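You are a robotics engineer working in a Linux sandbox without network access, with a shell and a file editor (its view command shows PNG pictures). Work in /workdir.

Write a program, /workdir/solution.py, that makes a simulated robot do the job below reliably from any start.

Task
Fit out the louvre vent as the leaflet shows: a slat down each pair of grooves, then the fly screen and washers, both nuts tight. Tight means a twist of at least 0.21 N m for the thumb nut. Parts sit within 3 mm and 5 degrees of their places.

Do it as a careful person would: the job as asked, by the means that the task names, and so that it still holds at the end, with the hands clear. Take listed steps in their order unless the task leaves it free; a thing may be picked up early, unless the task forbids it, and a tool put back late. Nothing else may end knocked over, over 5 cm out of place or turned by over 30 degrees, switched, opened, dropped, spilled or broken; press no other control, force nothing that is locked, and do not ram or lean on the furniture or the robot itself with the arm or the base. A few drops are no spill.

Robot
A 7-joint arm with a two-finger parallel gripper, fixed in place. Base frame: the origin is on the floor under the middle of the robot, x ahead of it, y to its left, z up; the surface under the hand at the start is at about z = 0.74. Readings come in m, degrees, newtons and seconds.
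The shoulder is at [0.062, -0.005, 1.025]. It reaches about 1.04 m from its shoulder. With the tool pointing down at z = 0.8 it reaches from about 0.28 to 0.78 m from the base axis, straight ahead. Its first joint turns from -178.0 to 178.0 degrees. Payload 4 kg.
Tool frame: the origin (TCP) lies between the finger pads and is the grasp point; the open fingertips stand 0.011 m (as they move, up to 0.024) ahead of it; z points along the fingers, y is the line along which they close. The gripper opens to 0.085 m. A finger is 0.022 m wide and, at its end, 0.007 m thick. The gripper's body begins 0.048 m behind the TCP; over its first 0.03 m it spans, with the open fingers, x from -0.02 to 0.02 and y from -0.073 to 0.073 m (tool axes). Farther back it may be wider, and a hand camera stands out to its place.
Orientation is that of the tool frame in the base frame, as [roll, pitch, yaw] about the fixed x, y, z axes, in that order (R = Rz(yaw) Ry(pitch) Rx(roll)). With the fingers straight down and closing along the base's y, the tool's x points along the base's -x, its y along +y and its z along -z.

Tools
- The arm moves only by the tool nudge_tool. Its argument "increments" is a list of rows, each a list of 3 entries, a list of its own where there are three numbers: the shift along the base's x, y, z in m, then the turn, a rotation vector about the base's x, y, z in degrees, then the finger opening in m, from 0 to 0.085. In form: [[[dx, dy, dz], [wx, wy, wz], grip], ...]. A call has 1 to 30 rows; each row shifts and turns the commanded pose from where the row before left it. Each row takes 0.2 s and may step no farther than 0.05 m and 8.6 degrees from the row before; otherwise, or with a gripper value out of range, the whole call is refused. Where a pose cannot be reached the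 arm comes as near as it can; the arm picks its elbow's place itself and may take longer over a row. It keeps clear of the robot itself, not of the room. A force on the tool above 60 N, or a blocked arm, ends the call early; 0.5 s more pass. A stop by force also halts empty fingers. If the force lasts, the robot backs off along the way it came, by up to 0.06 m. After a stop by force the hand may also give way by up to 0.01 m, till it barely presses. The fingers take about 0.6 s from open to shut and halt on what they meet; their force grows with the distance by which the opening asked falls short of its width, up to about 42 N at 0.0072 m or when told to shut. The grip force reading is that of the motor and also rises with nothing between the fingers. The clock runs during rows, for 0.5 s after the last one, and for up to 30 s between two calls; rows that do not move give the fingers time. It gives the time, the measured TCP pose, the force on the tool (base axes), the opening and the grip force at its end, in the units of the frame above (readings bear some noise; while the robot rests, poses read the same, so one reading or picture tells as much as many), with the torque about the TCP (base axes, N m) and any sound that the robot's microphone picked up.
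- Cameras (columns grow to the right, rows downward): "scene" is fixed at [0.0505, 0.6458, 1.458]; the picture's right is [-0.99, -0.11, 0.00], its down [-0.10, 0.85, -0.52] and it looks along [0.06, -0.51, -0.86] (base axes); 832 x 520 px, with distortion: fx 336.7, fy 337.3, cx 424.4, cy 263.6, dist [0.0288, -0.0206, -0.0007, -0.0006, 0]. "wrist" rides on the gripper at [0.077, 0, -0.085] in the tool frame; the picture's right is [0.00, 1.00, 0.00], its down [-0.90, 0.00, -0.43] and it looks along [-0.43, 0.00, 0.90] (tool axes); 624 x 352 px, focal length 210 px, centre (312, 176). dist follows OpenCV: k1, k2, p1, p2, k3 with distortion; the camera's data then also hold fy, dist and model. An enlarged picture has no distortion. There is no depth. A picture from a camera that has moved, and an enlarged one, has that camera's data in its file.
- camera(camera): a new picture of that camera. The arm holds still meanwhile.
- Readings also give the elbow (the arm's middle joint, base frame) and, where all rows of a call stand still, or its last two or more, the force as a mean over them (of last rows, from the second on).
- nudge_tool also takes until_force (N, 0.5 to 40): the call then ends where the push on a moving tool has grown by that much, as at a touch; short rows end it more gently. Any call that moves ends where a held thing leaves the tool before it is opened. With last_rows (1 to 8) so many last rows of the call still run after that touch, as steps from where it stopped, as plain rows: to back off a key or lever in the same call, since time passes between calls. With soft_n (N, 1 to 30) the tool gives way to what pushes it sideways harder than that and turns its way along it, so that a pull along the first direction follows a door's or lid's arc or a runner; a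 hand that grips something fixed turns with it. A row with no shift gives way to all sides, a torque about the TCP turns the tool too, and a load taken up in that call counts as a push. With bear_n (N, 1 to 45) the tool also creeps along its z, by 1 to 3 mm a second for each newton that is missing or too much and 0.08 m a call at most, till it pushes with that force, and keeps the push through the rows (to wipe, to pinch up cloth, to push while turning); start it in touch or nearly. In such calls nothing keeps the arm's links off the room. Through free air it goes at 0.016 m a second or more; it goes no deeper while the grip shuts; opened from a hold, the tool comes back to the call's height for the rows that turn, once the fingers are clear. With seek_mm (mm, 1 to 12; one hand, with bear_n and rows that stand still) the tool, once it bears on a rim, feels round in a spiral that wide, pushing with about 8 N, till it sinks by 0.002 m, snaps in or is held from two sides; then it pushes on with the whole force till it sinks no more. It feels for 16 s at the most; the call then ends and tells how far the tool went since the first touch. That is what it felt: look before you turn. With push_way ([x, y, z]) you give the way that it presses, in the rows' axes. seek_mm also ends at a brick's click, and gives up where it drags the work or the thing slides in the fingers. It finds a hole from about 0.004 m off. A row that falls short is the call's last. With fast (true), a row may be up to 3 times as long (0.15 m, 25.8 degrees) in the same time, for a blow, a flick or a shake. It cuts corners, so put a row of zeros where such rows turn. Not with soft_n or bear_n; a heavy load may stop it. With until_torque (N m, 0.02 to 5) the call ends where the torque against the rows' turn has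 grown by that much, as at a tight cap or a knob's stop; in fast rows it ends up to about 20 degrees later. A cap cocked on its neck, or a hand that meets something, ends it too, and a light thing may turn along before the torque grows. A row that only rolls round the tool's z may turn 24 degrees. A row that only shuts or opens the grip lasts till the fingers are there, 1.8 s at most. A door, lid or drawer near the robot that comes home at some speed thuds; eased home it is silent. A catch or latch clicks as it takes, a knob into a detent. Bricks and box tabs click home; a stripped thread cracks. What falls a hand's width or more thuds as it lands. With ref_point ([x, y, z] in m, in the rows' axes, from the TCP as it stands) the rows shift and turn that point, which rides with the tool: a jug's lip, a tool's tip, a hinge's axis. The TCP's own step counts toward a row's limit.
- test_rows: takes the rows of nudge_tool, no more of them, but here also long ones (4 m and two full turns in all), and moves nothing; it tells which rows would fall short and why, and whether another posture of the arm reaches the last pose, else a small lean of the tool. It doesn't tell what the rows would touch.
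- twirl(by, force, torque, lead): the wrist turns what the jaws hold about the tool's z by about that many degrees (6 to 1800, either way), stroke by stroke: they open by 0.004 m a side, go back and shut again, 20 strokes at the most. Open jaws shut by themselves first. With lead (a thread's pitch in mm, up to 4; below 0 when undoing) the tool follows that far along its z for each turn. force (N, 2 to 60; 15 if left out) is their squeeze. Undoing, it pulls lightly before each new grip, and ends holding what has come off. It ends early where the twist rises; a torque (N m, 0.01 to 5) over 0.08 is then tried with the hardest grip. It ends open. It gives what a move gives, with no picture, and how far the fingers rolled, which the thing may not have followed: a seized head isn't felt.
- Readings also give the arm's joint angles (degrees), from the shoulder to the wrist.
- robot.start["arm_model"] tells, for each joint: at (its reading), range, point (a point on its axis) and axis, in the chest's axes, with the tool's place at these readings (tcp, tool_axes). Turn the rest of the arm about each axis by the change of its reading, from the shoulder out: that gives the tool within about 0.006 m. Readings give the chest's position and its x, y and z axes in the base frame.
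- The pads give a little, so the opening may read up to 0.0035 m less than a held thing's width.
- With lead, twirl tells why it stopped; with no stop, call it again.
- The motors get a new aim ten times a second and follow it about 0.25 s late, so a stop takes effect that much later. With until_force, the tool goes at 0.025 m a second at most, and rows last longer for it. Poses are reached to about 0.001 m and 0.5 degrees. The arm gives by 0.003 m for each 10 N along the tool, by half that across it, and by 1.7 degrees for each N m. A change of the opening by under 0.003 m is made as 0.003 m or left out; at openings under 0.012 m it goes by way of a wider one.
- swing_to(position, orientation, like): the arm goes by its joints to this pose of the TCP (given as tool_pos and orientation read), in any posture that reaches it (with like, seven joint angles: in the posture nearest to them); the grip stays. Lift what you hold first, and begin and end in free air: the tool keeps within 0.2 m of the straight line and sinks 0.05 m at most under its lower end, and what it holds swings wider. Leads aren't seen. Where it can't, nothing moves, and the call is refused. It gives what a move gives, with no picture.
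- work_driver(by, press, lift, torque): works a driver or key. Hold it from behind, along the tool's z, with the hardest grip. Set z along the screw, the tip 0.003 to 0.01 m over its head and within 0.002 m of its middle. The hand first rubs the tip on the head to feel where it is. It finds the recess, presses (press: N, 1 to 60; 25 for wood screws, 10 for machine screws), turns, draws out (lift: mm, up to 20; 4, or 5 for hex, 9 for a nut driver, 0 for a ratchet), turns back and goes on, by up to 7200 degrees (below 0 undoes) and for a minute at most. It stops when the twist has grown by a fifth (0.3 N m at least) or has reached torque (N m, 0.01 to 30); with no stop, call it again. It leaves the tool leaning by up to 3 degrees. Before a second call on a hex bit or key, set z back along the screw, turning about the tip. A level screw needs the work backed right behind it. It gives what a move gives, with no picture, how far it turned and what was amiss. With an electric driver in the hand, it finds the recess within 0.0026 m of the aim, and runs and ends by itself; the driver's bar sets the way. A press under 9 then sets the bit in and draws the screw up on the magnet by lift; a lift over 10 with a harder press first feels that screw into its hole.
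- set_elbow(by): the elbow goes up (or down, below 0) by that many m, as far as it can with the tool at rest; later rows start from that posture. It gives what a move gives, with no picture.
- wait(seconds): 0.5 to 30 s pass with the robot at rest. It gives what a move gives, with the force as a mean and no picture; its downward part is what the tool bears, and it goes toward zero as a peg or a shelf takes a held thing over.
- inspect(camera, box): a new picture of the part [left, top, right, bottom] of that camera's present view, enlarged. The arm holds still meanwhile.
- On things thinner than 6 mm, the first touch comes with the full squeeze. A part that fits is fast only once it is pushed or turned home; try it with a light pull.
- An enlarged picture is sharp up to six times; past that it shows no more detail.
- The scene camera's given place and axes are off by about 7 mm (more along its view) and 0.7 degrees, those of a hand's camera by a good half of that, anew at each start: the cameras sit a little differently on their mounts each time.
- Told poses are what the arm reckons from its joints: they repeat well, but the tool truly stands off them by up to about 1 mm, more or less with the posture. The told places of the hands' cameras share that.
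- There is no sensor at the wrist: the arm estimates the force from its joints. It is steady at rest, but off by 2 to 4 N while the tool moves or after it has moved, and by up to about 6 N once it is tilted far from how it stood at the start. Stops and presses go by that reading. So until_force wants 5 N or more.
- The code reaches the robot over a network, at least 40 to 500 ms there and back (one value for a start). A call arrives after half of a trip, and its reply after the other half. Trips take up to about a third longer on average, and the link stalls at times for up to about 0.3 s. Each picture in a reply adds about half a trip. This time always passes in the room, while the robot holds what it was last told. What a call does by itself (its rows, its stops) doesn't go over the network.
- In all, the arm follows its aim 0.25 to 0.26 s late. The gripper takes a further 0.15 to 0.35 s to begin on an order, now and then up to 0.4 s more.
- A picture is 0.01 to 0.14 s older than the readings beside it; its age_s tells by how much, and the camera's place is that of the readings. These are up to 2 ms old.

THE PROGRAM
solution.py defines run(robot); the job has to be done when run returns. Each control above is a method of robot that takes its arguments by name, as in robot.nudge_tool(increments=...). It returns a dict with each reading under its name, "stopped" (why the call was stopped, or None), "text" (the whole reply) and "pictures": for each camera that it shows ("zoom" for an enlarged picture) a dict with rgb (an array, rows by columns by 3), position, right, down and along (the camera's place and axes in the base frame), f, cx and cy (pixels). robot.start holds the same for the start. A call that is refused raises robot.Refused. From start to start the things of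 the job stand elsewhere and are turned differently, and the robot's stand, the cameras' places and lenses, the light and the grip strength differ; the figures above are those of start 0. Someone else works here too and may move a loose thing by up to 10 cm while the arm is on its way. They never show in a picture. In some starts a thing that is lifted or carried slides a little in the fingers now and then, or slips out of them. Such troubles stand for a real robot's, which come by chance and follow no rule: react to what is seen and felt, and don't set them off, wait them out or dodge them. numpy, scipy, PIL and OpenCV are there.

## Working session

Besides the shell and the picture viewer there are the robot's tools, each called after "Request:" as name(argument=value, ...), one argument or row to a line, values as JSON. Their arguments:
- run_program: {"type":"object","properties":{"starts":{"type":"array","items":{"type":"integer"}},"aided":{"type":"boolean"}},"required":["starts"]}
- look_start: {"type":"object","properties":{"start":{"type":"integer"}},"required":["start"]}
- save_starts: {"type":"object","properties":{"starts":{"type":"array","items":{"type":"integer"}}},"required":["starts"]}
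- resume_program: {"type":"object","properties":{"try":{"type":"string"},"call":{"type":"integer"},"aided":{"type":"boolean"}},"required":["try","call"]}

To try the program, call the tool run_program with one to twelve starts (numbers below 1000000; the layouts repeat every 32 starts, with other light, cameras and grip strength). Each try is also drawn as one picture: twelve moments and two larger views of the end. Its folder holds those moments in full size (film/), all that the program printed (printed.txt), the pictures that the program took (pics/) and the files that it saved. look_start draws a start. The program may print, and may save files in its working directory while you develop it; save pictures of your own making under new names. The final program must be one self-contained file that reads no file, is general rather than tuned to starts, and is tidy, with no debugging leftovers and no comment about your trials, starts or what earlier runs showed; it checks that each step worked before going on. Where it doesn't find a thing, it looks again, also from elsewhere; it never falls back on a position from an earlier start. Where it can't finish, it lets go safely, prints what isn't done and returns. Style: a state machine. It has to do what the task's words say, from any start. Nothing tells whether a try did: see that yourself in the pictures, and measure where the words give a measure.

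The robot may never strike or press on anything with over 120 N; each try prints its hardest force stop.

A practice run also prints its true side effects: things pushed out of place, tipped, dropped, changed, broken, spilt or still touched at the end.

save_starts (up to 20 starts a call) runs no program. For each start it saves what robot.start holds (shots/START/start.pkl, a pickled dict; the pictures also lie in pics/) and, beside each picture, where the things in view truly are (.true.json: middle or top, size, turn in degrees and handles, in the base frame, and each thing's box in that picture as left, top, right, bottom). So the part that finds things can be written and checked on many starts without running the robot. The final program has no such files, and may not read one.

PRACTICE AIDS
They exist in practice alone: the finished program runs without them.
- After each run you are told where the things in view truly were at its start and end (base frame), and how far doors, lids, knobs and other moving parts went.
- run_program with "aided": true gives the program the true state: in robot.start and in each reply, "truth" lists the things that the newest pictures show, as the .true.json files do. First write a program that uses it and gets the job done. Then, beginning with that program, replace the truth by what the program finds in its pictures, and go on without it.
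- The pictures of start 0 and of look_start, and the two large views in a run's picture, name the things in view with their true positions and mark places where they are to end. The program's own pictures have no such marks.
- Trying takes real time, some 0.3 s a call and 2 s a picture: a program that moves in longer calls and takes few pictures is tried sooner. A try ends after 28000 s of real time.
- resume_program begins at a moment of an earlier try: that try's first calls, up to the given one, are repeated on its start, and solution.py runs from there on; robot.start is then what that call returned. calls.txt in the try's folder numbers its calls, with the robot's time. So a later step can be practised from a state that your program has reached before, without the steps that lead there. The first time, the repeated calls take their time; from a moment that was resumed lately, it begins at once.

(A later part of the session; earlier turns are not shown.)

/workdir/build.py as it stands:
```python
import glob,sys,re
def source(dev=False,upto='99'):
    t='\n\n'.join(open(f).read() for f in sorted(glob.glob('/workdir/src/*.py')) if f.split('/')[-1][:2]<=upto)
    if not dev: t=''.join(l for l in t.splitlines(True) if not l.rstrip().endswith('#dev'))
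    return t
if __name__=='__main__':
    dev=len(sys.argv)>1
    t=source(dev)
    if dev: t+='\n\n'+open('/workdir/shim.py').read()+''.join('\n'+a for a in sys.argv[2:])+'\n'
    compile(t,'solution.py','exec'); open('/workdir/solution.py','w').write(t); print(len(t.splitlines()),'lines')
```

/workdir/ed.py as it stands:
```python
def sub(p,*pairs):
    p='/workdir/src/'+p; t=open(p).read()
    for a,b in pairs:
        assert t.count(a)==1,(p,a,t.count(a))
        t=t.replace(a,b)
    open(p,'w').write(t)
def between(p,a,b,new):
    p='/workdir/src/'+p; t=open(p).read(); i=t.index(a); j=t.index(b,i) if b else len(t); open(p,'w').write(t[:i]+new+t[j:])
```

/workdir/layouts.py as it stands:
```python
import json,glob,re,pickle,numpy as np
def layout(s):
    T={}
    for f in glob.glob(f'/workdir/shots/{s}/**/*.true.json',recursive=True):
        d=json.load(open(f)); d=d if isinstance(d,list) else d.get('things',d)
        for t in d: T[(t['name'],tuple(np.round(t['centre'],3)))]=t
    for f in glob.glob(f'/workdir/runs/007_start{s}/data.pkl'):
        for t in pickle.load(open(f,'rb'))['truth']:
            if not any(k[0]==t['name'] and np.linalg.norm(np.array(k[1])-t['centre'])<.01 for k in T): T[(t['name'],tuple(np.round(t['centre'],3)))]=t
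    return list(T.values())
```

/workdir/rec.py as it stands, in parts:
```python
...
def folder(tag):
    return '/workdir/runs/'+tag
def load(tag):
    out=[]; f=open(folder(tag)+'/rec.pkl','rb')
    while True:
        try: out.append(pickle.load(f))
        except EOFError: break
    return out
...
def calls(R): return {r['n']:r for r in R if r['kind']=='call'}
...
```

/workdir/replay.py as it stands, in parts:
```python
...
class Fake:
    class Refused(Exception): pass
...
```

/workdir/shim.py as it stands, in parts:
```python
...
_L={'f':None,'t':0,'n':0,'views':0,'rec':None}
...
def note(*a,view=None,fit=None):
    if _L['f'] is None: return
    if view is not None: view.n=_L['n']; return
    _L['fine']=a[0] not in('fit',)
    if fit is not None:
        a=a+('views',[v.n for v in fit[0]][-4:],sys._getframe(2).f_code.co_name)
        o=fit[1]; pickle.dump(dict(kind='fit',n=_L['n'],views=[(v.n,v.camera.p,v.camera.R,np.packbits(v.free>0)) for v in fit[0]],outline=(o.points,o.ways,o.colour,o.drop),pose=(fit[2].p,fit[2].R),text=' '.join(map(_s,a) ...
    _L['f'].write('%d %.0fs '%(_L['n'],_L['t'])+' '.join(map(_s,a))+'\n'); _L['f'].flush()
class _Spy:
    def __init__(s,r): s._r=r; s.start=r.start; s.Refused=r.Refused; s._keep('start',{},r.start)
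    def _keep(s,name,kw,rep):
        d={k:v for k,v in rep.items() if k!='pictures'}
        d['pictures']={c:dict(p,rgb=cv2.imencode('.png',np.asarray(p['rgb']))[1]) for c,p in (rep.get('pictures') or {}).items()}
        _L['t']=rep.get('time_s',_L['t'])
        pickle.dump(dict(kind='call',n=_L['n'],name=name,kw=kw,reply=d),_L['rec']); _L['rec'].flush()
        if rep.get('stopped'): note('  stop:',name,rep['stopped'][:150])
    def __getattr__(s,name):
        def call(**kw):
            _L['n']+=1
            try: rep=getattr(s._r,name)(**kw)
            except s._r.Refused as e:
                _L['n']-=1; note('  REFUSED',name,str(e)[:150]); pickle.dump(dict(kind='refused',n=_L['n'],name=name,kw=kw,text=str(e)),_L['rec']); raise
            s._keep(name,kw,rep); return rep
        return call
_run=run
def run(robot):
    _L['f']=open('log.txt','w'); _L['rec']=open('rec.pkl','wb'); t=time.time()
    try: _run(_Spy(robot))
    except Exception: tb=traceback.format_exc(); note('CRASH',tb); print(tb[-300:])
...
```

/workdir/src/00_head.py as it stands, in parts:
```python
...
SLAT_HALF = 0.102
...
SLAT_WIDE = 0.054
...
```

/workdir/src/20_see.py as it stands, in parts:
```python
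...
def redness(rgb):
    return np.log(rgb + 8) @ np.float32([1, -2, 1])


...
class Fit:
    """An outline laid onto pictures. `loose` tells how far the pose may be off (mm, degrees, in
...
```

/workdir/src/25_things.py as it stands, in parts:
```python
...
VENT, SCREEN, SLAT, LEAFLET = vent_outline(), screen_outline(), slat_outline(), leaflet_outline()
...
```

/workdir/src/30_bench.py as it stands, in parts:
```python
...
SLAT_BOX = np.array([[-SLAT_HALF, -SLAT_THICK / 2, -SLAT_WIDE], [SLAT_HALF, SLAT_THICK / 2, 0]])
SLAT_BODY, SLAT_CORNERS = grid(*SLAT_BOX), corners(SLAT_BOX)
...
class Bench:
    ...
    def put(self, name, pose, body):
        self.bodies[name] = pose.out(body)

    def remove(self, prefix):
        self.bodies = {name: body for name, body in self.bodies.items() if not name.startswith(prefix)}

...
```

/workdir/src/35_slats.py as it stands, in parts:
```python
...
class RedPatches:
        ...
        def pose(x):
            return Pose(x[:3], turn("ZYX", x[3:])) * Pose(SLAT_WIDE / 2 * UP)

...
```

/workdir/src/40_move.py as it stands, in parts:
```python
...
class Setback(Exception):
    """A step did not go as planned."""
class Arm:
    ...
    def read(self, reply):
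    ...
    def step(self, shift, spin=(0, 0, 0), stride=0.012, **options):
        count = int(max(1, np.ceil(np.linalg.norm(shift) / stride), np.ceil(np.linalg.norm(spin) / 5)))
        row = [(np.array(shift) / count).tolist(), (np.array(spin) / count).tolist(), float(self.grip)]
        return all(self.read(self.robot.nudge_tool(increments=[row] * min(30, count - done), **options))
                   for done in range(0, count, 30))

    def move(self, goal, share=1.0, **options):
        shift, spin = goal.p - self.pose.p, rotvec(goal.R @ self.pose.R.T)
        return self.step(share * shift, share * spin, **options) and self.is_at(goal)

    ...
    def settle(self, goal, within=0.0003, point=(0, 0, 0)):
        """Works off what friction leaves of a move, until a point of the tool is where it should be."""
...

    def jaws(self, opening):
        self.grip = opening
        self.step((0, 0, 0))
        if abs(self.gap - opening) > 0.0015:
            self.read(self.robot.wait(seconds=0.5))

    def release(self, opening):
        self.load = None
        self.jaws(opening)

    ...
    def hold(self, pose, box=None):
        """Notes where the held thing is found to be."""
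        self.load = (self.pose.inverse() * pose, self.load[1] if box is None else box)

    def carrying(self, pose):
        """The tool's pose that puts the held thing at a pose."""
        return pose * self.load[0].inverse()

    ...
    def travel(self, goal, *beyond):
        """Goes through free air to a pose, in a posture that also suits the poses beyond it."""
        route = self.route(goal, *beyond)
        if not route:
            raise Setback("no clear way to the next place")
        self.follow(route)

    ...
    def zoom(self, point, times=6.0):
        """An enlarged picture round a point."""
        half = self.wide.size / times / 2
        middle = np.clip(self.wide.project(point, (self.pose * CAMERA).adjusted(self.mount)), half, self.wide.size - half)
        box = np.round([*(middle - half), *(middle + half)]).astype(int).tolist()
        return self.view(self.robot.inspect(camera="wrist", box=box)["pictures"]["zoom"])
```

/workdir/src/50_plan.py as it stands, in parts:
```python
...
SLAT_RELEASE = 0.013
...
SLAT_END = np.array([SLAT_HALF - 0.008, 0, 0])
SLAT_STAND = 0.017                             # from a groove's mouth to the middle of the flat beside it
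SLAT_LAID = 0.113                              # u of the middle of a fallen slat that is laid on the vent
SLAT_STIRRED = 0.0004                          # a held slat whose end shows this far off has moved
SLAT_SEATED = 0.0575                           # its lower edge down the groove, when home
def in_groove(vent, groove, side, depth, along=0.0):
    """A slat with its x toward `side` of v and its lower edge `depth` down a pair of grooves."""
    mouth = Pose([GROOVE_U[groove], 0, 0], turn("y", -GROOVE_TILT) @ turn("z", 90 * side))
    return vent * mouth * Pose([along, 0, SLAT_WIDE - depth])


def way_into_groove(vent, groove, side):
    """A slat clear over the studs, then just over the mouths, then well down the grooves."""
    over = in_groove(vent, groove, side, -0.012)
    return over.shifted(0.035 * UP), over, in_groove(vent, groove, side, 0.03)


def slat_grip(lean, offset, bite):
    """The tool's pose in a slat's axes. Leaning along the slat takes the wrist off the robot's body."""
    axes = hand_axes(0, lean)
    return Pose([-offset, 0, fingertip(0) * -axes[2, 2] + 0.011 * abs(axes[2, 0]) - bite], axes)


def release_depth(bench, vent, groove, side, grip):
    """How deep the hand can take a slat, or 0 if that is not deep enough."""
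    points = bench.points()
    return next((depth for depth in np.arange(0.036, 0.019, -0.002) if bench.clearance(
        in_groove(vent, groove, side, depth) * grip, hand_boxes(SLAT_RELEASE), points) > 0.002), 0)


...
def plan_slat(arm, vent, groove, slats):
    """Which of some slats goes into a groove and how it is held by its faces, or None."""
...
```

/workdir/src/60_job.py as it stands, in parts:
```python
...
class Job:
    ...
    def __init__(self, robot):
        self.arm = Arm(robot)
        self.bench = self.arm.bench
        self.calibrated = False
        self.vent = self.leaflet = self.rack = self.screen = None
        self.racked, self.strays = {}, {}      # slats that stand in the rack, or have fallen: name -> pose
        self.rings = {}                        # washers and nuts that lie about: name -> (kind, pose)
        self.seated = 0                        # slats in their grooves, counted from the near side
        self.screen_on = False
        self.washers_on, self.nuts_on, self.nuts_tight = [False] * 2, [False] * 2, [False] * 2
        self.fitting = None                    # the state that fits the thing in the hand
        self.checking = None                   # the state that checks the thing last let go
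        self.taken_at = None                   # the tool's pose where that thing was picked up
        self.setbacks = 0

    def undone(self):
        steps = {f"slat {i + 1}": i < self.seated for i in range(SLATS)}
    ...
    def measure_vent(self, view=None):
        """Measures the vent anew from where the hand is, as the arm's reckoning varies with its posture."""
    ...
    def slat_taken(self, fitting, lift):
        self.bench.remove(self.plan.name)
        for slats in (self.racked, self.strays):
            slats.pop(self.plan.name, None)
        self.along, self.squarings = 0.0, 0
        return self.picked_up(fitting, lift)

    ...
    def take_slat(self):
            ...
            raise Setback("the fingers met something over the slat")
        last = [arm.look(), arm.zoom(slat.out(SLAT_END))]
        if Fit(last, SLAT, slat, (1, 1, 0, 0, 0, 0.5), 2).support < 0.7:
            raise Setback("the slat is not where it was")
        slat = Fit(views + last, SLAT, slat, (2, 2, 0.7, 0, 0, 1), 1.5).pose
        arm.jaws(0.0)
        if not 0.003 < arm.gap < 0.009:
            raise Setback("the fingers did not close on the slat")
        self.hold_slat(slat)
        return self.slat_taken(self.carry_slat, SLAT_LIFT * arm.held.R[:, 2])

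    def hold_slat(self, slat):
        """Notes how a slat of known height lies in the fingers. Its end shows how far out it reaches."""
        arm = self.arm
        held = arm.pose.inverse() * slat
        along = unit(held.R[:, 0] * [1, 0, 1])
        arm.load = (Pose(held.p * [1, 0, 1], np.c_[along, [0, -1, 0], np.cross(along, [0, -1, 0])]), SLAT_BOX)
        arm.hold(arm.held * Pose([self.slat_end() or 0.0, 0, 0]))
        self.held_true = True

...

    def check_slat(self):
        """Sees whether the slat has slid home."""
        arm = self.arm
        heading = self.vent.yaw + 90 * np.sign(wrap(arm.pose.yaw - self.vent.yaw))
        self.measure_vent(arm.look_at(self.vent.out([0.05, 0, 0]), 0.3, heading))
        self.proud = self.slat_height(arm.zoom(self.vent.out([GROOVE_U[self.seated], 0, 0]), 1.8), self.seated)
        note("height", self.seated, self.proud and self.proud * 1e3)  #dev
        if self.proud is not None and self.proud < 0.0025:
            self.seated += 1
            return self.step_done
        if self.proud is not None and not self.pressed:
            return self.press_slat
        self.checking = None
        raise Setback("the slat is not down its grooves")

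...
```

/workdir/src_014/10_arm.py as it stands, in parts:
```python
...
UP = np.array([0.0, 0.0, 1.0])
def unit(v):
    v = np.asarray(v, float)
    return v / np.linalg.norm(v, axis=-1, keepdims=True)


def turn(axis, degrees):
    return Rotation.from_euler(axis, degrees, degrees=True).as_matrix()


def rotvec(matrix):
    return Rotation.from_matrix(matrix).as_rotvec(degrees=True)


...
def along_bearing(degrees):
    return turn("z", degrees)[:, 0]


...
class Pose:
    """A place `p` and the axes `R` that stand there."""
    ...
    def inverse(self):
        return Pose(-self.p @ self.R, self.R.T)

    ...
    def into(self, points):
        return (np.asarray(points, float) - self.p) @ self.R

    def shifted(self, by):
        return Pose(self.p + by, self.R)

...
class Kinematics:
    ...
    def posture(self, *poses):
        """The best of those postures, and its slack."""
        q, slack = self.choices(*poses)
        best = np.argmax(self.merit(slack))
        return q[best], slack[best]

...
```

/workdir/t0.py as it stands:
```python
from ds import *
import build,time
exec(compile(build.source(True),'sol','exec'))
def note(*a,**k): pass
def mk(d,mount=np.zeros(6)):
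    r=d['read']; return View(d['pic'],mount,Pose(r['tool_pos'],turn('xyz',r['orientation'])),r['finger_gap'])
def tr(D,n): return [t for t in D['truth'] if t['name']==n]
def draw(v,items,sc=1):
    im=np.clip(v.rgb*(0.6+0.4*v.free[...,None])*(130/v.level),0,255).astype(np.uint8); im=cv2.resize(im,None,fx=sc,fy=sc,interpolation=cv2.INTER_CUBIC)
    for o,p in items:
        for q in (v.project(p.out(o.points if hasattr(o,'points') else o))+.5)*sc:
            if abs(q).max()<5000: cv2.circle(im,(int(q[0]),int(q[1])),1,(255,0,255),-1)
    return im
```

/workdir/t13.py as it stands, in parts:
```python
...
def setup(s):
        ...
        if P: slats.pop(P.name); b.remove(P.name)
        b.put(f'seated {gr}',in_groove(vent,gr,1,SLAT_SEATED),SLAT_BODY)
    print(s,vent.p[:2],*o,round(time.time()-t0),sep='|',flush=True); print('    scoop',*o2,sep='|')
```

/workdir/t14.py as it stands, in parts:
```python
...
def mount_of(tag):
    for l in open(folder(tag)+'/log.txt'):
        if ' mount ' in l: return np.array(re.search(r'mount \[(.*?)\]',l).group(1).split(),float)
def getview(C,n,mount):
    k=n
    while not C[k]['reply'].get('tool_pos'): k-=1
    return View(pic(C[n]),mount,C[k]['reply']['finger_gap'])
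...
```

View /workdir/v1.png

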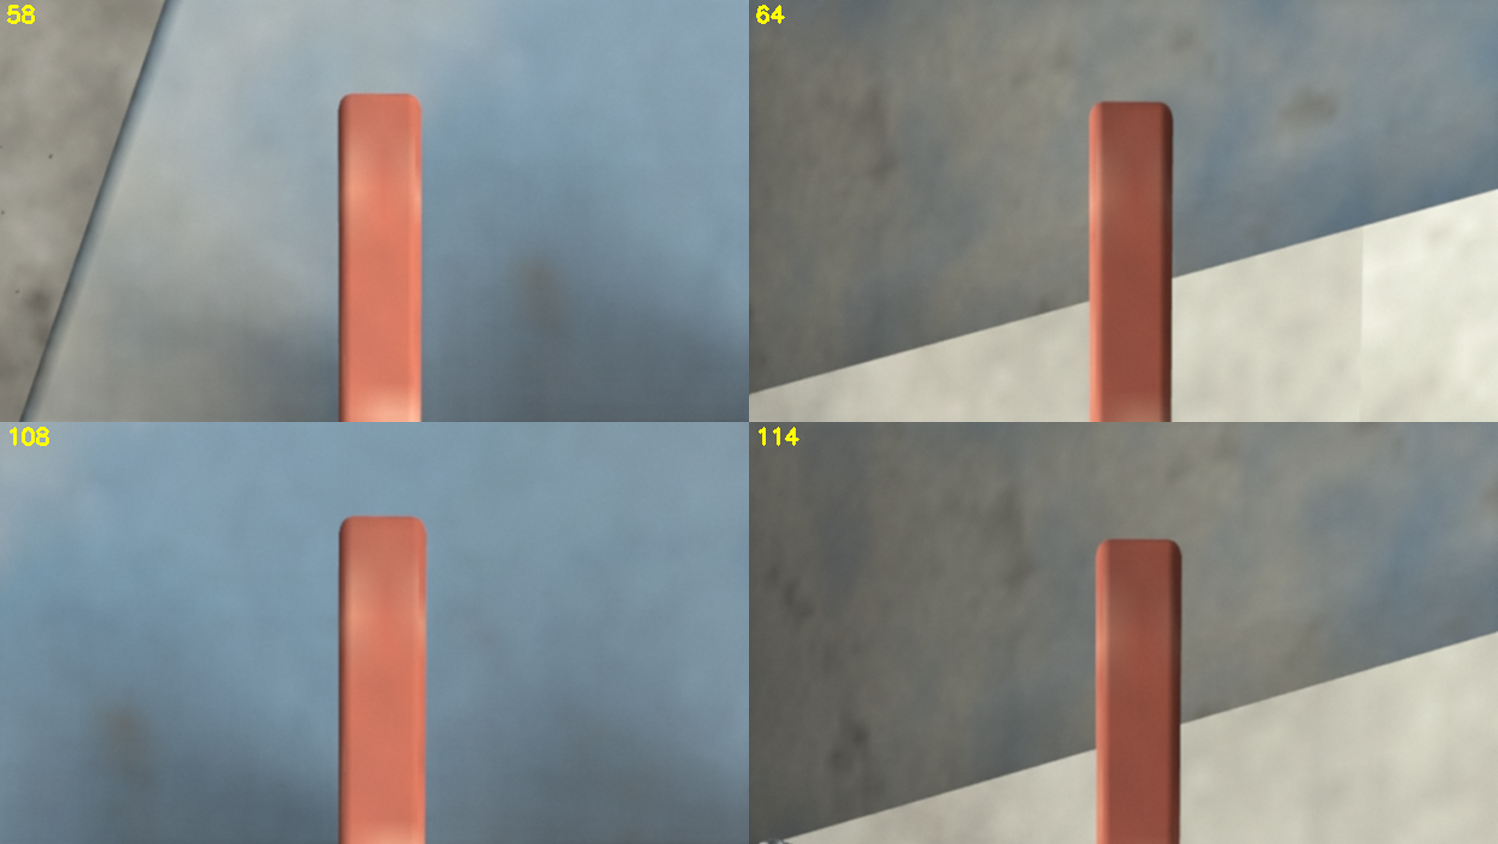

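```bash
cd /workdir && cat > t27.py <<'E'
from t14 import *
def widths(v):
    rgb=v.rgb; red=redness(rgb); m=(red-np.median(red)>0.2)&(v.free>0)
    n,lab,st,_=cv2.connectedComponentsWithStats(m.astype(np.uint8))
    if n<2: return None
    k=1+np.argmin([abs(s[0]+s[2]/2-312)+(1e4 if s[4]<3000 else 0) for s in st[1:]]); m=lab==k
    rows=np.flatnonzero(m.sum(1)>40); rows=rows[(rows>rows.min()+25)&(rows<345)]
    out=[]
    for y in rows:
        xs=np.flatnonzero(m[y]); e=[]
        for x,s in ((xs[0],1),(xs[-1],-1)):
            ix=x+s*np.arange(-9,10)
            if ix.min()<0 or ix.max()>623: break
            line=rgb[y,ix]; bg=line[:4].mean(0); fg=line[12:15].mean(0)
            w=bg-fg*(bg@fg)/(fg@fg); a=line@w/(bg@w)
            e.append(x+s*(-9+4-0.5+a[4:14].sum()))
        if len(e)==2: out.append((y,e[1]-e[0]))
    if len(out)<40: return None
    y,w=np.array(out).T; t=(y-v.centre[1])/v.f; keep=np.ones(len(y),bool)
    for _ in range(3):
        c=np.polyfit(t[keep],w[keep],1); r=w-np.polyval(c,t); keep=abs(r)<2.5*r[keep].std()
    return c,t.mean(),r[keep].std()
for tag in sys.argv[1:]:
    R=load(tag); C=calls(R); m=mount_of(tag); print(tag)
    L=open(folder(tag)+'/log.txt').read()
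    takes=[int(x) for x in re.findall(r'(\d+) \d+s STATE carry_slat',L)]
    for n,sh in re.findall(r'(\d+) \d+s slat shift (\S+)',L):
        n=int(n); t=max(x for x in takes if x<n)
        if C[t-1]['name']!='inspect' or C[n]['name']!='inspect': continue
        a,b=(widths(getview(C,k,m)) for k in (t-1,n))
        if a and b:
            tm=b[1]; print('  ',n,'shift',sh[:6],'w %.2f -> %.2f  dz%% %.2f  slope %.1f %.1f sd %.2f %.2f'%(np.polyval(a[0],tm),np.polyval(b[0],tm),100*(np.polyval(a[0],tm)/np.polyval(b[0],tm)-1),a[0][0],b[0][0],a[2],b[2]))
E
python t27.py 015_start8 015_start5 014_start0 014_start18 014_start19 014_start21 014_start4 014_start6 2>&1 | head -70
```

```text
015_start8
   64 shift -0.154 w 68.91 -> 68.64  dz% 0.39  slope -5.4 -11.3 sd 0.16 0.14
   114 shift -1.71 w 72.30 -> 70.22  dz% 2.96  slope -6.0 -13.1 sd 0.15 0.08
   206 shift 0.0958 w 72.32 -> 72.34  dz% -0.03  slope -4.5 -10.7 sd 0.11 0.24
015_start5
   102 shift -1.23 w 68.57 -> 67.13  dz% 2.14  slope -4.2 -9.9 sd 0.21 0.16
   597 shift 0.2909 w 73.21 -> 73.38  dz% -0.23  slope -6.6 -8.4 sd 0.11 0.12
   647 shift -0.085 w 73.47 -> 72.86  dz% 0.84  slope -7.9 -7.6 sd 0.17 0.15
   695 shift 0.1191 w 73.00 -> 72.63  dz% 0.50  slope -6.0 -9.5 sd 0.10 0.15
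   739 shift 0.0576 w 73.22 -> 72.77  dz% 0.62  slope -6.4 -8.4 sd 0.14 0.17
   785 shift -1.78 w 73.25 -> 72.34  dz% 1.25  slope -8.8 -23.6 sd 0.11 0.83
014_start0
   60 shift -0.408 w 62.25 -> 59.56  dz% 4.51  slope 35.6 1.7 sd 0.25 0.26
014_start18
   57 shift 0.1402 w 52.51 -> 51.11  dz% 2.73  slope 21.1 16.7 sd 0.16 0.99
   98 shift 0.2355 w 54.80 -> 53.24  dz% 2.94  slope 16.8 19.9 sd 0.18 1.07
   147 shift -1.58 w 54.57 -> 53.28  dz% 2.42  slope 15.6 13.1 sd 0.20 0.32
   222 shift -5.84 w 56.20 -> 53.18  dz% 5.69  slope 10.4 1.1 sd 0.16 0.55
   351 shift -5.65 w 56.18 -> 52.77  dz% 6.47  slope 10.7 4.4 sd 0.24 0.57
014_start19
   57 shift 0.4946 w 56.74 -> 56.58  dz% 0.28  slope 14.0 4.7 sd 0.17 0.47
   113 shift -0.042 w 59.99 -> 59.51  dz% 0.81  slope 5.3 -3.1 sd 0.27 0.34
   181 shift -2.36 w 59.92 -> 57.51  dz% 4.20  slope 7.8 -11.7 sd 0.25 0.60
   259 shift -0.293 w 59.94 -> 59.59  dz% 0.59  slope 7.3 -5.0 sd 0.25 0.48
   374 shift -0.296 w 63.46 -> 63.46  dz% 0.00  slope 3.8 -10.2 sd 0.33 0.49
   459 shift 0.3225 w 59.68 -> 59.63  dz% 0.08  slope 5.0 -3.7 sd 0.20 0.47
014_start21
   54 shift 0.2795 w 65.01 -> 64.57  dz% 0.68  slope 6.3 3.5 sd 0.19 0.15
   147 shift -0.047 w 69.74 -> 69.48  dz% 0.38  slope -0.6 -4.2 sd 0.13 0.17
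   217 shift -1.36 w 74.80 -> 72.22  dz% 3.58  slope -4.2 -8.2 sd 0.10 0.12
014_start4
   58 shift -0.057 w 53.47 -> 53.53  dz% -0.11  slope 17.1 17.8 sd 0.18 0.46
   108 shift 0.2832 w 55.81 -> 56.14  dz% -0.60  slope 9.2 13.3 sd 0.18 0.62
   156 shift 0.0317 w 58.96 -> 59.25  dz% -0.49  slope 5.5 0.8 sd 0.19 0.67
   207 shift 0.4374 w 67.08 -> 67.12  dz% -0.05  slope -6.3 -9.6 sd 0.18 0.55
   304 shift 0.1350 w 67.30 -> 67.71  dz% -0.61  slope -5.5 -13.2 sd 0.20 0.50
   397 shift -0.048 w 67.23 -> 67.38  dz% -0.23  slope -4.7 -7.7 sd 0.13 0.62
014_start6
   65 shift -0.032 w 45.99 -> 41.36  dz% 11.20  slope 24.3 33.0 sd 0.20 0.80
   110 shift 0.1177 w 47.40 -> 42.69  dz% 11.03  slope 20.8 29.4 sd 0.16 0.72
   162 shift -0.084 w 47.43 -> 43.38  dz% 9.35  slope 20.8 30.0 sd 0.22 1.08
   206 shift -0.115 w 49.36 -> 46.72  dz% 5.64  slope 20.7 39.3 sd 0.27 1.44
   254 shift -0.134 w 51.36 -> 51.58  dz% -0.42  slope 25.2 36.3 sd 0.22 1.58
   301 shift 0.6199 w 55.04 -> 53.53  dz% 2.82  slope 4.6 6.1 sd 0.29 1.24
```

```bash
cd /workdir && cat replay.py; ls runs/015_start8; head -5 runs/015_start8/calls.txt; sed -n 112,118p runs/015_start8/calls.txt | cut -c1-200
```

```text
"""replays a run's replies into the present source; drops into the handler on divergence"""
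import sys,pickle,cv2,numpy as np,build,rec,os
class End(BaseException): pass
class Fake:
    class Refused(Exception): pass
    def __init__(s,R,upto=None):
        s.R=[r for r in R if r['kind'] in('call','refused')]; s.i=1; s.start=s.dec(s.R[0]); s.upto=upto
    def dec(s,r):
        d=dict(r['reply']); d['pictures']={c:dict(p,rgb=cv2.imdecode(p['rgb'],1)) for c,p in d['pictures'].items()}; return d
    def __getattr__(s,name):
        def call(**kw):
            if s.i>=len(s.R): raise End('end of record at %s'%name)
            r=s.R[s.i]; s.i+=1
            if s.upto and r['n']>s.upto: raise End('upto')
            if r['name']!=name: raise End('diverged at %d: %s instead of %s'%(r['n'],name,r['name']))
            if r['kind']=='refused': raise s.Refused(r['text'])
            return s.dec(r)
        return call
def replay(tag,upto=None,extra=''):
    G={}; exec(compile(build.source(True)+'\n\n'+open('/workdir/shim.py').read()+'\n'+extra,'sol','exec'),G)
    R=rec.load(tag); os.makedirs('/tmp/rp',exist_ok=True); os.chdir('/tmp/rp')
    try: G['run'](Fake(R,upto))
    except End as e: print('END',e)
    G['_L']['f'].close(); G['_L']['rec'].close(); os.chdir('/workdir')
    return G
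if __name__=='__main__':
    replay(sys.argv[1],int(sys.argv[2]) if len(sys.argv)>2 else None)
calls.txt
film
film.png
log.txt
pics
printed.txt
rec.pkl
solution.py
1 1.5 s nudge_tool
2 4.8 s swing_to
3 5.1 s camera
4 11.3 s swing_to
5 14.3 s swing_to
112 220.6 s swing_to
113 220.8 s camera
114 221.3 s inspect
115 223.5 s nudge_tool
116 226.8 s nudge_tool
117 228.5 s nudge_tool
118 230.1 s nudge_tool
```

```bash
cd /workdir && cat > t28.py <<'E'
from rec import *
import re
allv=[]
for tag in sys.argv[1:]:
    R=load(tag); C=calls(R); o=[]; L=open(folder(tag)+'/log.txt').read(); sq=False
    for l in L.splitlines():
        if 'STATE take_' in l: sq=False
        if 'STATE square' in l or 'STATE recover' in l or 'STATE regrip' in l: sq=True
        m=re.match(r'\d+ \d+s plan \d .*?\((\d+) ',l)
        if m: lean=int(m[1])
        m=re.match(r'(\d+) \d+s enter (\S+) (0.00\d+) at (\S+) rise (\S+)',l)
        if not m: continue
        n=int(m[1])-2; r=C[n]['reply']
        if not r.get('tool_pos') or 'truth' not in r: continue
        P=Pose(r['tool_pos'],turn('xyz',r['orientation']))
        F=[t for t in r['truth'] if t['name']=='louvre frame']; S=[t for t in r['truth'] if t['name']=='louvre slat']
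        if not F or not S: continue
        s=min(S,key=lambda t:np.linalg.norm(np.array(t['centre'])-P.p)); v=along_bearing(F[0]['yaw']); v=v*np.sign(v@P.R[:,0])
        e=(np.array(s['centre'])-F[0]['centre'])@v*1e3-float(m[2]); o.append('%+.1f%s(l%d)'%(e,'*'*sq,lean)); allv.append((e,sq,lean))
    print(tag,*o)
a=np.array(allv); k=a[:,1]==0; print(a[k,0].mean(),a[k,0].std(),k.sum(),np.polyfit(a[k,2],a[k,0],1)); print(s)
E
python t28.py $(ls runs | grep -E '^01[45]')
```

```text
014_start0 +3.0*(l30) +3.7*(l30)
014_start12 +1.0(l20) +1.0(l20) -0.0(l20) +1.0(l20) +0.7*(l20) +1.0(l20) +0.0(l20)
014_start16 +1.0(l30) -0.0(l25) -0.0(l20) -1.0(l20) +0.0(l25) +1.0*(l20) -0.3*(l20)
014_start17 -0.0(l30) -0.0(l20) -1.0(l20) -0.0(l20) +0.0(l20) +0.0(l20)
014_start18 +1.0(l45) +1.0(l40) +8.0*(l40) -5.0*(l35) -5.0*(l35) -2.7*(l35) -3.0*(l35) -2.0*(l35) -1.3*(l35) -0.6*(l35) -1.0*(l35) -11.0*(l35) -16.0*(l35)
014_start19 +1.0*(l35) -0.0(l30) -0.0(l30) +0.3*(l30) -1.0(l25) -0.0(l30) -2.0*(l30) -2.0*(l30) -2.0*(l30) -2.0*(l30) -1.0*(l30) -2.0*(l30) -2.0*(l30) -2.0*(l30) -1.0*(l30) -2.0*(l30) -2.0*(l30) -2.0*(l30) -2.0*(l30) -2.0*(l30) -2.0*(l30) -1.0*(l30) -2.0*(l30) -2.0*(l30) -2.0*(l30) -2.0*(l30) -2.0*(l30) -2.0*(l30) -2.0*(l30) -2.0*(l30) -13.0*(l30) -13.0*(l30) -14.0*(l30) -14.0*(l30) -15.0*(l30) -15.0*(l30) -15.0*(l30)
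014_start20 -0.0(l20) -1.0(l20) -1.0(l20) -1.0(l20) -1.0(l20) -1.0(l20)
014_start21 -1.0(l30) -1.0(l25)
014_start4 -0.0(l40) -0.0(l35) -0.0(l30) +1.0*(l20) +4.7*(l20) +1.0(l20) -0.0(l20) -0.3*(l20) +0.4*(l20) +3.0*(l20)
014_start5 -0.0(l20) -0.0(l20) -0.0(l20)
014_start6 -0.0(l50) -0.0(l45) -0.0(l45) -0.0(l45) -0.0(l45) +1.0*(l35)
014_start8 -1.0(l20) +2.0*(l20) +6.7*(l20) -1.0(l20) +2.0*(l20) -1.0(l20) -1.0(l20)
015_start5 +1.0*(l20) +15.0*(l20) +15.0*(l20) +14.0*(l20) +2.0*(l30) +14.0*(l30) +14.0*(l30) +15.3*(l30) +14.3*(l30) +13.3*(l30) +15.6*(l30) +15.6*(l30) +13.6*(l30) +1.0*(l20) -0.0(l20) -0.0(l20) -0.0(l20) +0.0(l20) +1.0*(l20)
015_start8 -1.0(l20) +1.0*(l20) +0.7*(l20) -0.0(l20) -13.0*(l20) -12.0*(l20) -11.0*(l20)
-0.12962962962964228 0.6396265199692792 54 [ 0.01766268 -0.5810093 ]
{'name': 'louvre slat', 'centre': [0.415, 0.211, 0.795], 'size': [0.204, 0.006, 0.054], 'yaw': 102.0, 'tilt': 40, 'foot_top_z': [0.743, 0.848]}
```

```bash
cd /workdir && cat > t26.py <<'E'
from t13 import *
for s in map(int,sys.argv[1:]):
    S=setup(s)
    if not S: continue
    arm,b,vent,slats,rack=S; o=[]
    for gr in range(6):
        P=plan_slat(arm,vent,gr,slats)
        slats.pop(P.name); b.remove(P.name)
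        way=[p*P.grip for p in way_into_groove(vent,gr,P.side)]; r=[]
        for u in (-.1325,.1325):
            for tilt in (0,10):
                ex=[vent*Pose([u,0,h],turn('y',-tilt)@turn('z',90*P.side))*Pose(SLAT_WIDE*UP)*P.grip for h in (.05,0)]
                r.append('%d'%arm.kin.posture(way[0],*ex)[1])
        o.append('l%d '%P.dev[0]+','.join(r))
        b.put(f'seated {gr}',in_groove(vent,gr,1,SLAT_SEATED),SLAT_BODY)
    print(s,vent.p[:2].round(2),*o,sep=' | ',flush=True)
E
(python t26.py 0 1 5 6 7 8 9 10 > /tmp/a.txt &  python t26.py 14 18 20 26 27 28 29 31 > /tmp/b.txt; wait); cat /tmp/a.txt /tmp/b.txt
```

```text
0 | [0.45 0.15] | l30 8,13,-5,-5 | l20 8,13,1,1 | l20 8,13,8,8 | l20 16,16,16,16 | l20 20,20,20,20 | l20 22,19,23,23
1 | [0.5  0.05] | l40 6,8,6,6 | l35 18,18,18,18 | l30 20,20,18,19 | l20 19,16,16,16 | l20 27,18,20,20 | l20 24,18,24,24
5 | [0.55 0.15] | l20 14,14,14,14 | l20 20,20,20,20 | l20 23,23,21,21 | l20 30,30,21,21 | l20 24,24,21,24 | l20 27,27,22,27
6 | [0.4 0. ] | l50 13,17,-4,-4 | l45 13,14,0,0 | l45 10,19,8,8 | l45 13,17,13,13 | l45 22,11,22,22 | l35 15,1,15,15
7 | [0.45 0.  ] | l55 10,14,10,10 | l45 8,13,8,8 | l45 18,18,18,18 | l40 19,18,16,19 | l35 22,13,16,16 | l25 17,5,17,19
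8 | [0.45 0.2 ] | l20 5,16,-5,-5 | l20 5,15,1,1 | l20 8,14,8,8 | l20 15,15,15,15 | l20 23,18,23,23 | l20 26,18,26,26
9 | [0.55 0.1 ] | l30 14,14,14,14 | l20 19,19,17,19 | l25 25,25,18,18 | l25 27,27,20,20 | l20 28,28,19,23 | l40 36,36,20,24
10 | [ 0.35 -0.28] | l50 16,16,16,16 | l45 16,16,16,16 | l40 17,17,17,17 | l35 19,19,16,16 | l30 23,15,15,15 | l20 19,8,21,21
14 | [0.55 0.05] | l35 21,21,18,21 | l25 20,20,16,16 | l20 24,24,18,18 | l25 31,33,16,22 | l20 26,26,19,25 | l20 29,29,19,25
18 | [0.45 0.05] | l45 7,13,2,2 | l40 6,15,6,6 | l35 14,14,14,14 | l30 18,15,18,18 | l25 21,13,16,17 | l20 19,8,19,21
20 | [0.55 0.15] | l20 14,14,14,14 | l20 20,20,20,20 | l20 23,23,21,21 | l20 30,30,21,21 | l20 24,24,21,24 | l20 27,27,22,27
26 | [0.55 0.1 ] | l30 14,14,14,14 | l20 19,19,17,19 | l35 25,25,20,25 | l25 27,27,20,20 | l30 25,25,24,25 | l30 27,27,27,27
27 | [0.4  0.15] | l30 13,18,-16,-16 | l25 10,16,-6,-6 | l25 10,15,0,0 | l20 5,18,5,5 | l20 12,18,12,12 | l20 20,18,20,20
28 | [0.45 0.2 ] | l20 5,16,-5,-5 | l20 5,15,1,1 | l20 8,14,8,8 | l20 15,15,15,15 | l20 23,18,23,23 | l20 26,18,26,26
29 | [0.45 0.2 ] | l20 5,16,-5,-5 | l20 5,15,1,1 | l20 8,14,8,8 | l20 15,15,15,15 | l20 23,18,23,23 | l25 29,17,30,30
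31 | [0.4 0.2] | l20 10,18,-15,-15 | l20 11,16,-9,-9 | l20 11,16,-2,-2 | l20 11,16,4,4 | l20 12,16,12,12 | l20 19,16,19,19
```

```bash
cd /workdir && cp -r src src_015 && cat > /tmp/e.py <<'E'
import sys; sys.path.insert(0,'/workdir')
from ed import *
sub('50_plan.py',
("SLAT_STAND = 0.017                             # from a groove's mouth to the middle of the flat beside it\n",
 "SLAT_STAND = 0.1325                            # u of the middle of the flats at the vent's ends\n"),
("def slat_grip(lean, offset, bite):",
'''def standing(vent, u, side):
    """A slat that stands almost upright on the vent's face."""
    return vent * Pose([u, 0, 0.0005], turn("y", -10) @ turn("z", 90 * side)) * Pose(SLAT_WIDE * UP)


def slat_grip(lean, offset, bite):'''))
sub('40_move.py',
("    def jaws(self, opening):",
'''    def bear_down(self, force):
        """Presses down on what is under the tool, and goes on pressing."""
        rows = [[[0, 0, 0], [0, 0, 0], float(self.grip)]] * 15
        return self.read(self.robot.nudge_tool(increments=rows, bear_n=force, push_way=[0, 0, -1]))

    def jaws(self, opening):'''))
between('60_job.py','    def hold_slat(self, slat):','    def check_slat(self):','''    def hold_slat(self, slat, *zooms):
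        """Notes how a slat of known height lies in the fingers. Its end shows how far out it reaches."""
        arm = self.arm
        held = arm.pose.inverse() * slat
        along = unit(held.R[:, 0] * [1, 0, 1])
        arm.load = (Pose(held.p * [1, 0, 1], np.c_[along, [0, -1, 0], np.cross(along, [0, -1, 0])]), SLAT_BOX)
        for times in zooms:
            arm.hold(arm.held * Pose([self.slat_end(times) or 0.0, 0, 0]))
        self.held_true = True

    def slat_end(self, times=6):
        """How much farther out than reckoned the held slat's end shows, as it does when it rises."""
        arm = self.arm
        view = arm.zoom(arm.held.out(SLAT_END), times)
        fits = (Fit([view], SLAT, arm.held * Pose([x, 0, 0]), (5, 1, 0, 0, 0, 0), 4)
                for x in sorted(np.arange(-0.024, 0.025, 0.006), key=abs))
        return next((arm.held.into(fit.pose.p)[0] for fit in fits if fit.doubt[0] < 0.6 / times and fit.support > 0.6), None)

    def carry_slat(self):
        arm, plan = self.arm, self.plan
        arm.travel(*map(arm.carrying, way_into_groove(self.vent, plan.groove, plan.side)))
        self.measure_vent()
        shift = self.slat_end()
        note("slat shift", shift and shift * 1e3)  #dev
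        return self.insert_slat if self.held_true and shift is not None and abs(shift) < SLAT_STIRRED else self.square_slat

    def insert_slat(self):
        arm, plan = self.arm, self.plan

        def hand(depth):
            return arm.carrying(in_groove(self.vent, plan.groove, plan.side, depth, self.along))

        arm.move(hand(-0.012), until_force=10)
        self.measure_vent()
        arm.move(hand(-0.005), until_force=10)
        arm.settle(hand(-0.005), point=arm.load[0].out([0, 0, -SLAT_WIDE]))
        deepest = max(0.02, release_depth(self.bench, self.vent, plan.groove, plan.side, arm.load[0].inverse()))
        for depth, enough, stirred in ((0.006, 0.005, SLAT_STIRRED), (deepest, 0.7 * deepest, 2 * SLAT_STIRRED)):
            arm.move(hand(depth), until_force=12)
            reached = -in_groove(self.vent, plan.groove, plan.side, 0).into(arm.held.p)[2]
            tipped = np.radians(rotvec(hand(depth).R.T @ arm.pose.R)[1]) * SLAT_HALF
            rise = self.slat_end()
            note("enter", self.along * 1e3, depth, "at", reached * 1e3, "rise", rise and rise * 1e3, "tip", tipped * 1e3, arm.force)  #dev
            if rise is None or abs(rise) > stirred or reached < enough:
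                if rise is not None:           # the end that lands on the vent's face tips up
                    self.along = np.clip(self.along - 0.0007 * np.sign(2 * rise + tipped), -0.002, 0.002)
                self.held_true = False
                arm.move(hand(-0.035))
                return self.square_slat
        away = hand(-0.012)
        arm.release(SLAT_RELEASE)
        self.checking, self.pressed = self.check_slat, False
        arm.move(away)
        arm.step(0.03 * UP)
        return self.check_slat

    def square_slat(self):
        """A slat that has shifted in the fingers is pressed on an end of the vent's face.
        That levels it and brings its edges to a known height."""
        arm, plan = self.arm, self.plan
        self.squarings += 1
        if self.squarings % 6 == 0:
            raise Setback("the slat does not enter its grooves")

        def hand(foot, height):
            return arm.carrying(foot.shifted(height * UP))

        foot = max((standing(self.vent, u, plan.side) for u in (-SLAT_STAND, SLAT_STAND)),
                   key=lambda foot: min(12, arm.kin.posture(arm.pose, hand(foot, 0.05), hand(foot, 0))[1])
                   - 20 * np.linalg.norm(foot.p - arm.held.p))
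        arm.travel(hand(foot, 0.05), hand(foot, 0))
        arm.move(hand(foot, 0.003), until_force=12)
        free = arm.force
        note("touch", foot.into(arm.held.p) * 1e3, arm.force)  #dev
        arm.bear_down(SLAT_PRESS)
        note("press", foot.into(arm.held.p) * 1e3, rotvec(foot.R.T @ arm.held.R), arm.force)  #dev
        if (arm.force - free)[2] < 0.5 * SLAT_PRESS:
            raise Setback("the slat does not come to rest on the vent")
        across = self.vent.R[:, 0]
        self.hold_slat(foot.shifted(-across * arm.pose.into(foot.p)[1] / (across @ arm.pose.R[:, 1])), 2, 6)
        note("squared", foot.into(arm.held.p) * 1e3, (arm.load[0] * plan.grip).p * 1e3, rotvec((arm.load[0] * plan.grip).R), arm.force)  #dev
        arm.step(0.05 * UP)
        return self.carry_slat

''')
sub('60_job.py',("        self.hold_slat(slat)\n","        self.hold_slat(slat, 6)\n"),
("self.along, self.squarings = 0.0, 0","self.along, self.squarings = self.along / 2, 0"),
("        self.setbacks = 0\n\n    def undone","        self.along = 0.0                       # how far along their length slats are set off in the grooves\n        self.setbacks = 0\n\n    def undone"))
sub('50_plan.py',("SLAT_LAID = ","SLAT_PRESS = 16\nSLAT_LAID = "))
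E
python /tmp/e.py
cat > /tmp/e2.py <<'E'
t=open('/workdir/shim.py').read()
t=t.replace("""    def __init__(s,r): s._r=r; s.start=r.start; s.Refused=r.Refused; s._keep('start',{},r.start)
""","""    def __init__(s,r):
        s._r=r; s.start=r.start; s.Refused=r.Refused; s.old=[]
        if _L.get('resume'):
            tag,upto=_L['resume']; f=open('/workdir/runs/%s/rec.pkl'%tag,'rb')
            while True:
                try: e=pickle.load(f)
                except EOFError: break
                if e['kind']=='call' and e['n']<=upto or e['kind']=='refused' and e['n']<upto: s.old.append(e)
            s.start=s._dec(s.old.pop(0))
        s._keep('start',{},s.start)
    def _dec(s,e):
        if e['kind']=='refused': raise s.Refused(e['text'])
        d=dict(e['reply']); d['pictures']={c:dict(p,rgb=cv2.imdecode(p['rgb'],1)) for c,p in d['pictures'].items()}; return d
    def _call(s,name,kw):
        if not s.old: return getattr(s._r,name)(**kw)
        e=s.old.pop(0)
        if e['name']!=name: raise RuntimeError('diverged at %d: %s instead of %s'%(e['n'],name,e['name']))
        return s._dec(e)
""").replace("try: rep=getattr(s._r,name)(**kw)","try: rep=s._call(name,kw)")
open('/workdir/shim.py','w').write(t)
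E
python /tmp/e2.py; python replay.py 015_start8 116; tail -5 /tmp/rp/log.txt | cut -c1-200; python build.py dev "_L['resume']=('015_start8',114)" "_L['stop_at']=4"
```

```text
END diverged at 77: swing_to instead of inspect
64 135s STATE insert_slat
66 138s fit [0.20 -0.18 -0.68 0.00 0.00 -0.04] sup 0.94 268 doubt [0.19 0.16 0.19 0.00 0.00 0.08] views (66) measure_vent
75 147s fit [-0.23 -0.21 0.00 0.00 0.00 0.00] sup 1.00 20 doubt [0.03 0.04 0.00 0.00 0.00 0.00] views (75) <genexpr>
75 147s enter 0.0000 0.0060 at 2.59 rise -0.2288 tip -0.5906 [-1.40 2.20 0.5000]
76 149s STATE square_slat
1843 lines
```

```bash
cd /workdir && grep -n "bear_down\|SLAT_PRESS\|def standing" src/*.py && python build.py dev "_L['stop_at']=5" && tail -3 solution.py
```

```text
src/40_move.py:59:    def bear_down(self, force):
src/50_plan.py:10:SLAT_PRESS = 16
src/50_plan.py:28:def standing(vent, u, side):
src/60_job.py:443:        arm.bear_down(SLAT_PRESS)
src/60_job.py:445:        if (arm.force - free)[2] < 0.5 * SLAT_PRESS:
1842 lines
Job.choose_step=choose_step

_L['stop_at']=5
```

Request:
run_program(
  starts=[8,19],
  aided=true,
)

```text
start 8: the program ran to its end; ended at 499 s after 265 calls; force stops 0; side effects: none; picture: runs/016_start8/film.png
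truly, at the start (base frame, m): louvre slat middle [0.313, 0.475, 0.775], turned -69.0 degrees; louvre slat middle [0.356, 0.492, 0.775], turned -69.0 degrees; louvre slat middle [0.399, 0.508, 0.775], turned -69.0 degrees; louvre slat middle [0.442, 0.525, 0.775], turned -69.0 degrees; louvre slat middle [0.485, 0.541, 0.775], turned -69.0 degrees; louvre slat middle [0.528, 0.557, 0.775], turned -69.0 degrees; fly screen middle [0.405, -0.176, 0.755], turned 79.0 degrees; rubber washer middle [0.597, -0.119, 0.744], turned 24.0 degrees; rubber washer middle [0.642, 0.24, 0.744], turned -123.0 degrees; thumb nut middle [0.759, -0.108, 0.748], turned -158.0 degrees; thumb nut middle [0.637, 0.018, 0.748], turned -146.0 degrees; louvre frame middle [0.45, 0.2, 0.782], turned -90.0 degrees; leaflet middle [0.822, 0.196, 0.873], turned -91.0 degrees
truly, at the end (base frame, m): louvre slat middle [0.365, 0.2, 0.77], turned 90.0 degrees; louvre slat middle [0.399, 0.2, 0.77], turned 90.0 degrees; louvre slat middle [0.433, 0.201, 0.77], turned 90.0 degrees; louvre slat middle [0.467, 0.2, 0.77], turned 90.0 degrees; louvre slat middle [0.501, 0.201, 0.77], turned 90.0 degrees; louvre slat middle [0.528, 0.557, 0.775], turned -69.0 degrees; fly screen middle [0.405, -0.176, 0.755], turned 79.0 degrees; rubber washer middle [0.642, 0.24, 0.744], turned -123.0 degrees; thumb nut middle [0.759, -0.108, 0.748], turned -158.0 degrees; thumb nut middle [0.637, 0.018, 0.748], turned -146.0 degrees; louvre frame middle [0.45, 0.2, 0.782], turned -90.0 degrees; leaflet middle [0.822, 0.196, 0.873], turned -91.0 degrees; slat rack middle [0.421, 0.516, 0.753], turned -69.0 degrees

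start 19: the program ran to its end; ended at 630 s after 310 calls; force stops 0; side effects: none; picture: runs/016_start19/film.png
truly, at the start (base frame, m): louvre slat middle [0.379, 0.419, 0.775], turned -106.0 degrees; louvre slat middle [0.423, 0.406, 0.775], turned -106.0 degrees; louvre slat middle [0.467, 0.393, 0.775], turned -106.0 degrees; louvre slat middle [0.511, 0.38, 0.775], turned -106.0 degrees; louvre slat middle [0.555, 0.367, 0.775], turned -106.0 degrees; louvre slat middle [0.599, 0.354, 0.775], turned -106.0 degrees; fly screen middle [0.459, -0.215, 0.755], turned -177.0 degrees; rubber washer middle [0.646, 0.142, 0.744], turned -83.0 degrees; rubber washer middle [0.633, -0.21, 0.744], turned -6.0 degrees; thumb nut middle [0.731, -0.186, 0.748], turned 2.0 degrees; thumb nut middle [0.763, -0.293, 0.748], turned 130.0 degrees; slat rack middle [0.489, 0.387, 0.753], turned -106.0 degrees; louvre frame middle [0.45, 0.1, 0.782], turned -90.0 degrees; leaflet middle [0.778, 0.166, 0.873], turned -89.0 degrees
truly, at the end (base frame, m): louvre slat middle [0.365, 0.101, 0.77], turned 90.0 degrees; louvre slat middle [0.399, 0.1, 0.77], turned 90.0 degrees; louvre slat middle [0.433, 0.101, 0.77], turned 90.0 degrees; louvre slat middle [0.467, 0.1, 0.77], turned 90.0 degrees; louvre slat middle [0.501, 0.101, 0.77], turned 90.0 degrees; louvre slat middle [0.599, 0.354, 0.775], turned -106.0 degrees; fly screen middle [0.459, -0.215, 0.755], turned -177.0 degrees; rubber washer middle [0.646, 0.142, 0.744], turned -83.0 degrees; rubber washer middle [0.633, -0.21, 0.744], turned -6.0 degrees; thumb nut middle [0.731, -0.186, 0.748], turned 2.0 degrees; thumb nut middle [0.763, -0.293, 0.748], turned 130.0 degrees; louvre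 frame middle [0.45, 0.1, 0.782], turned -90.0 degrees; leaflet middle [0.778, 0.166, 0.873], turned -89.0 degrees; slat rack middle [0.489, 0.387, 0.753], turned -106.0 degrees
```

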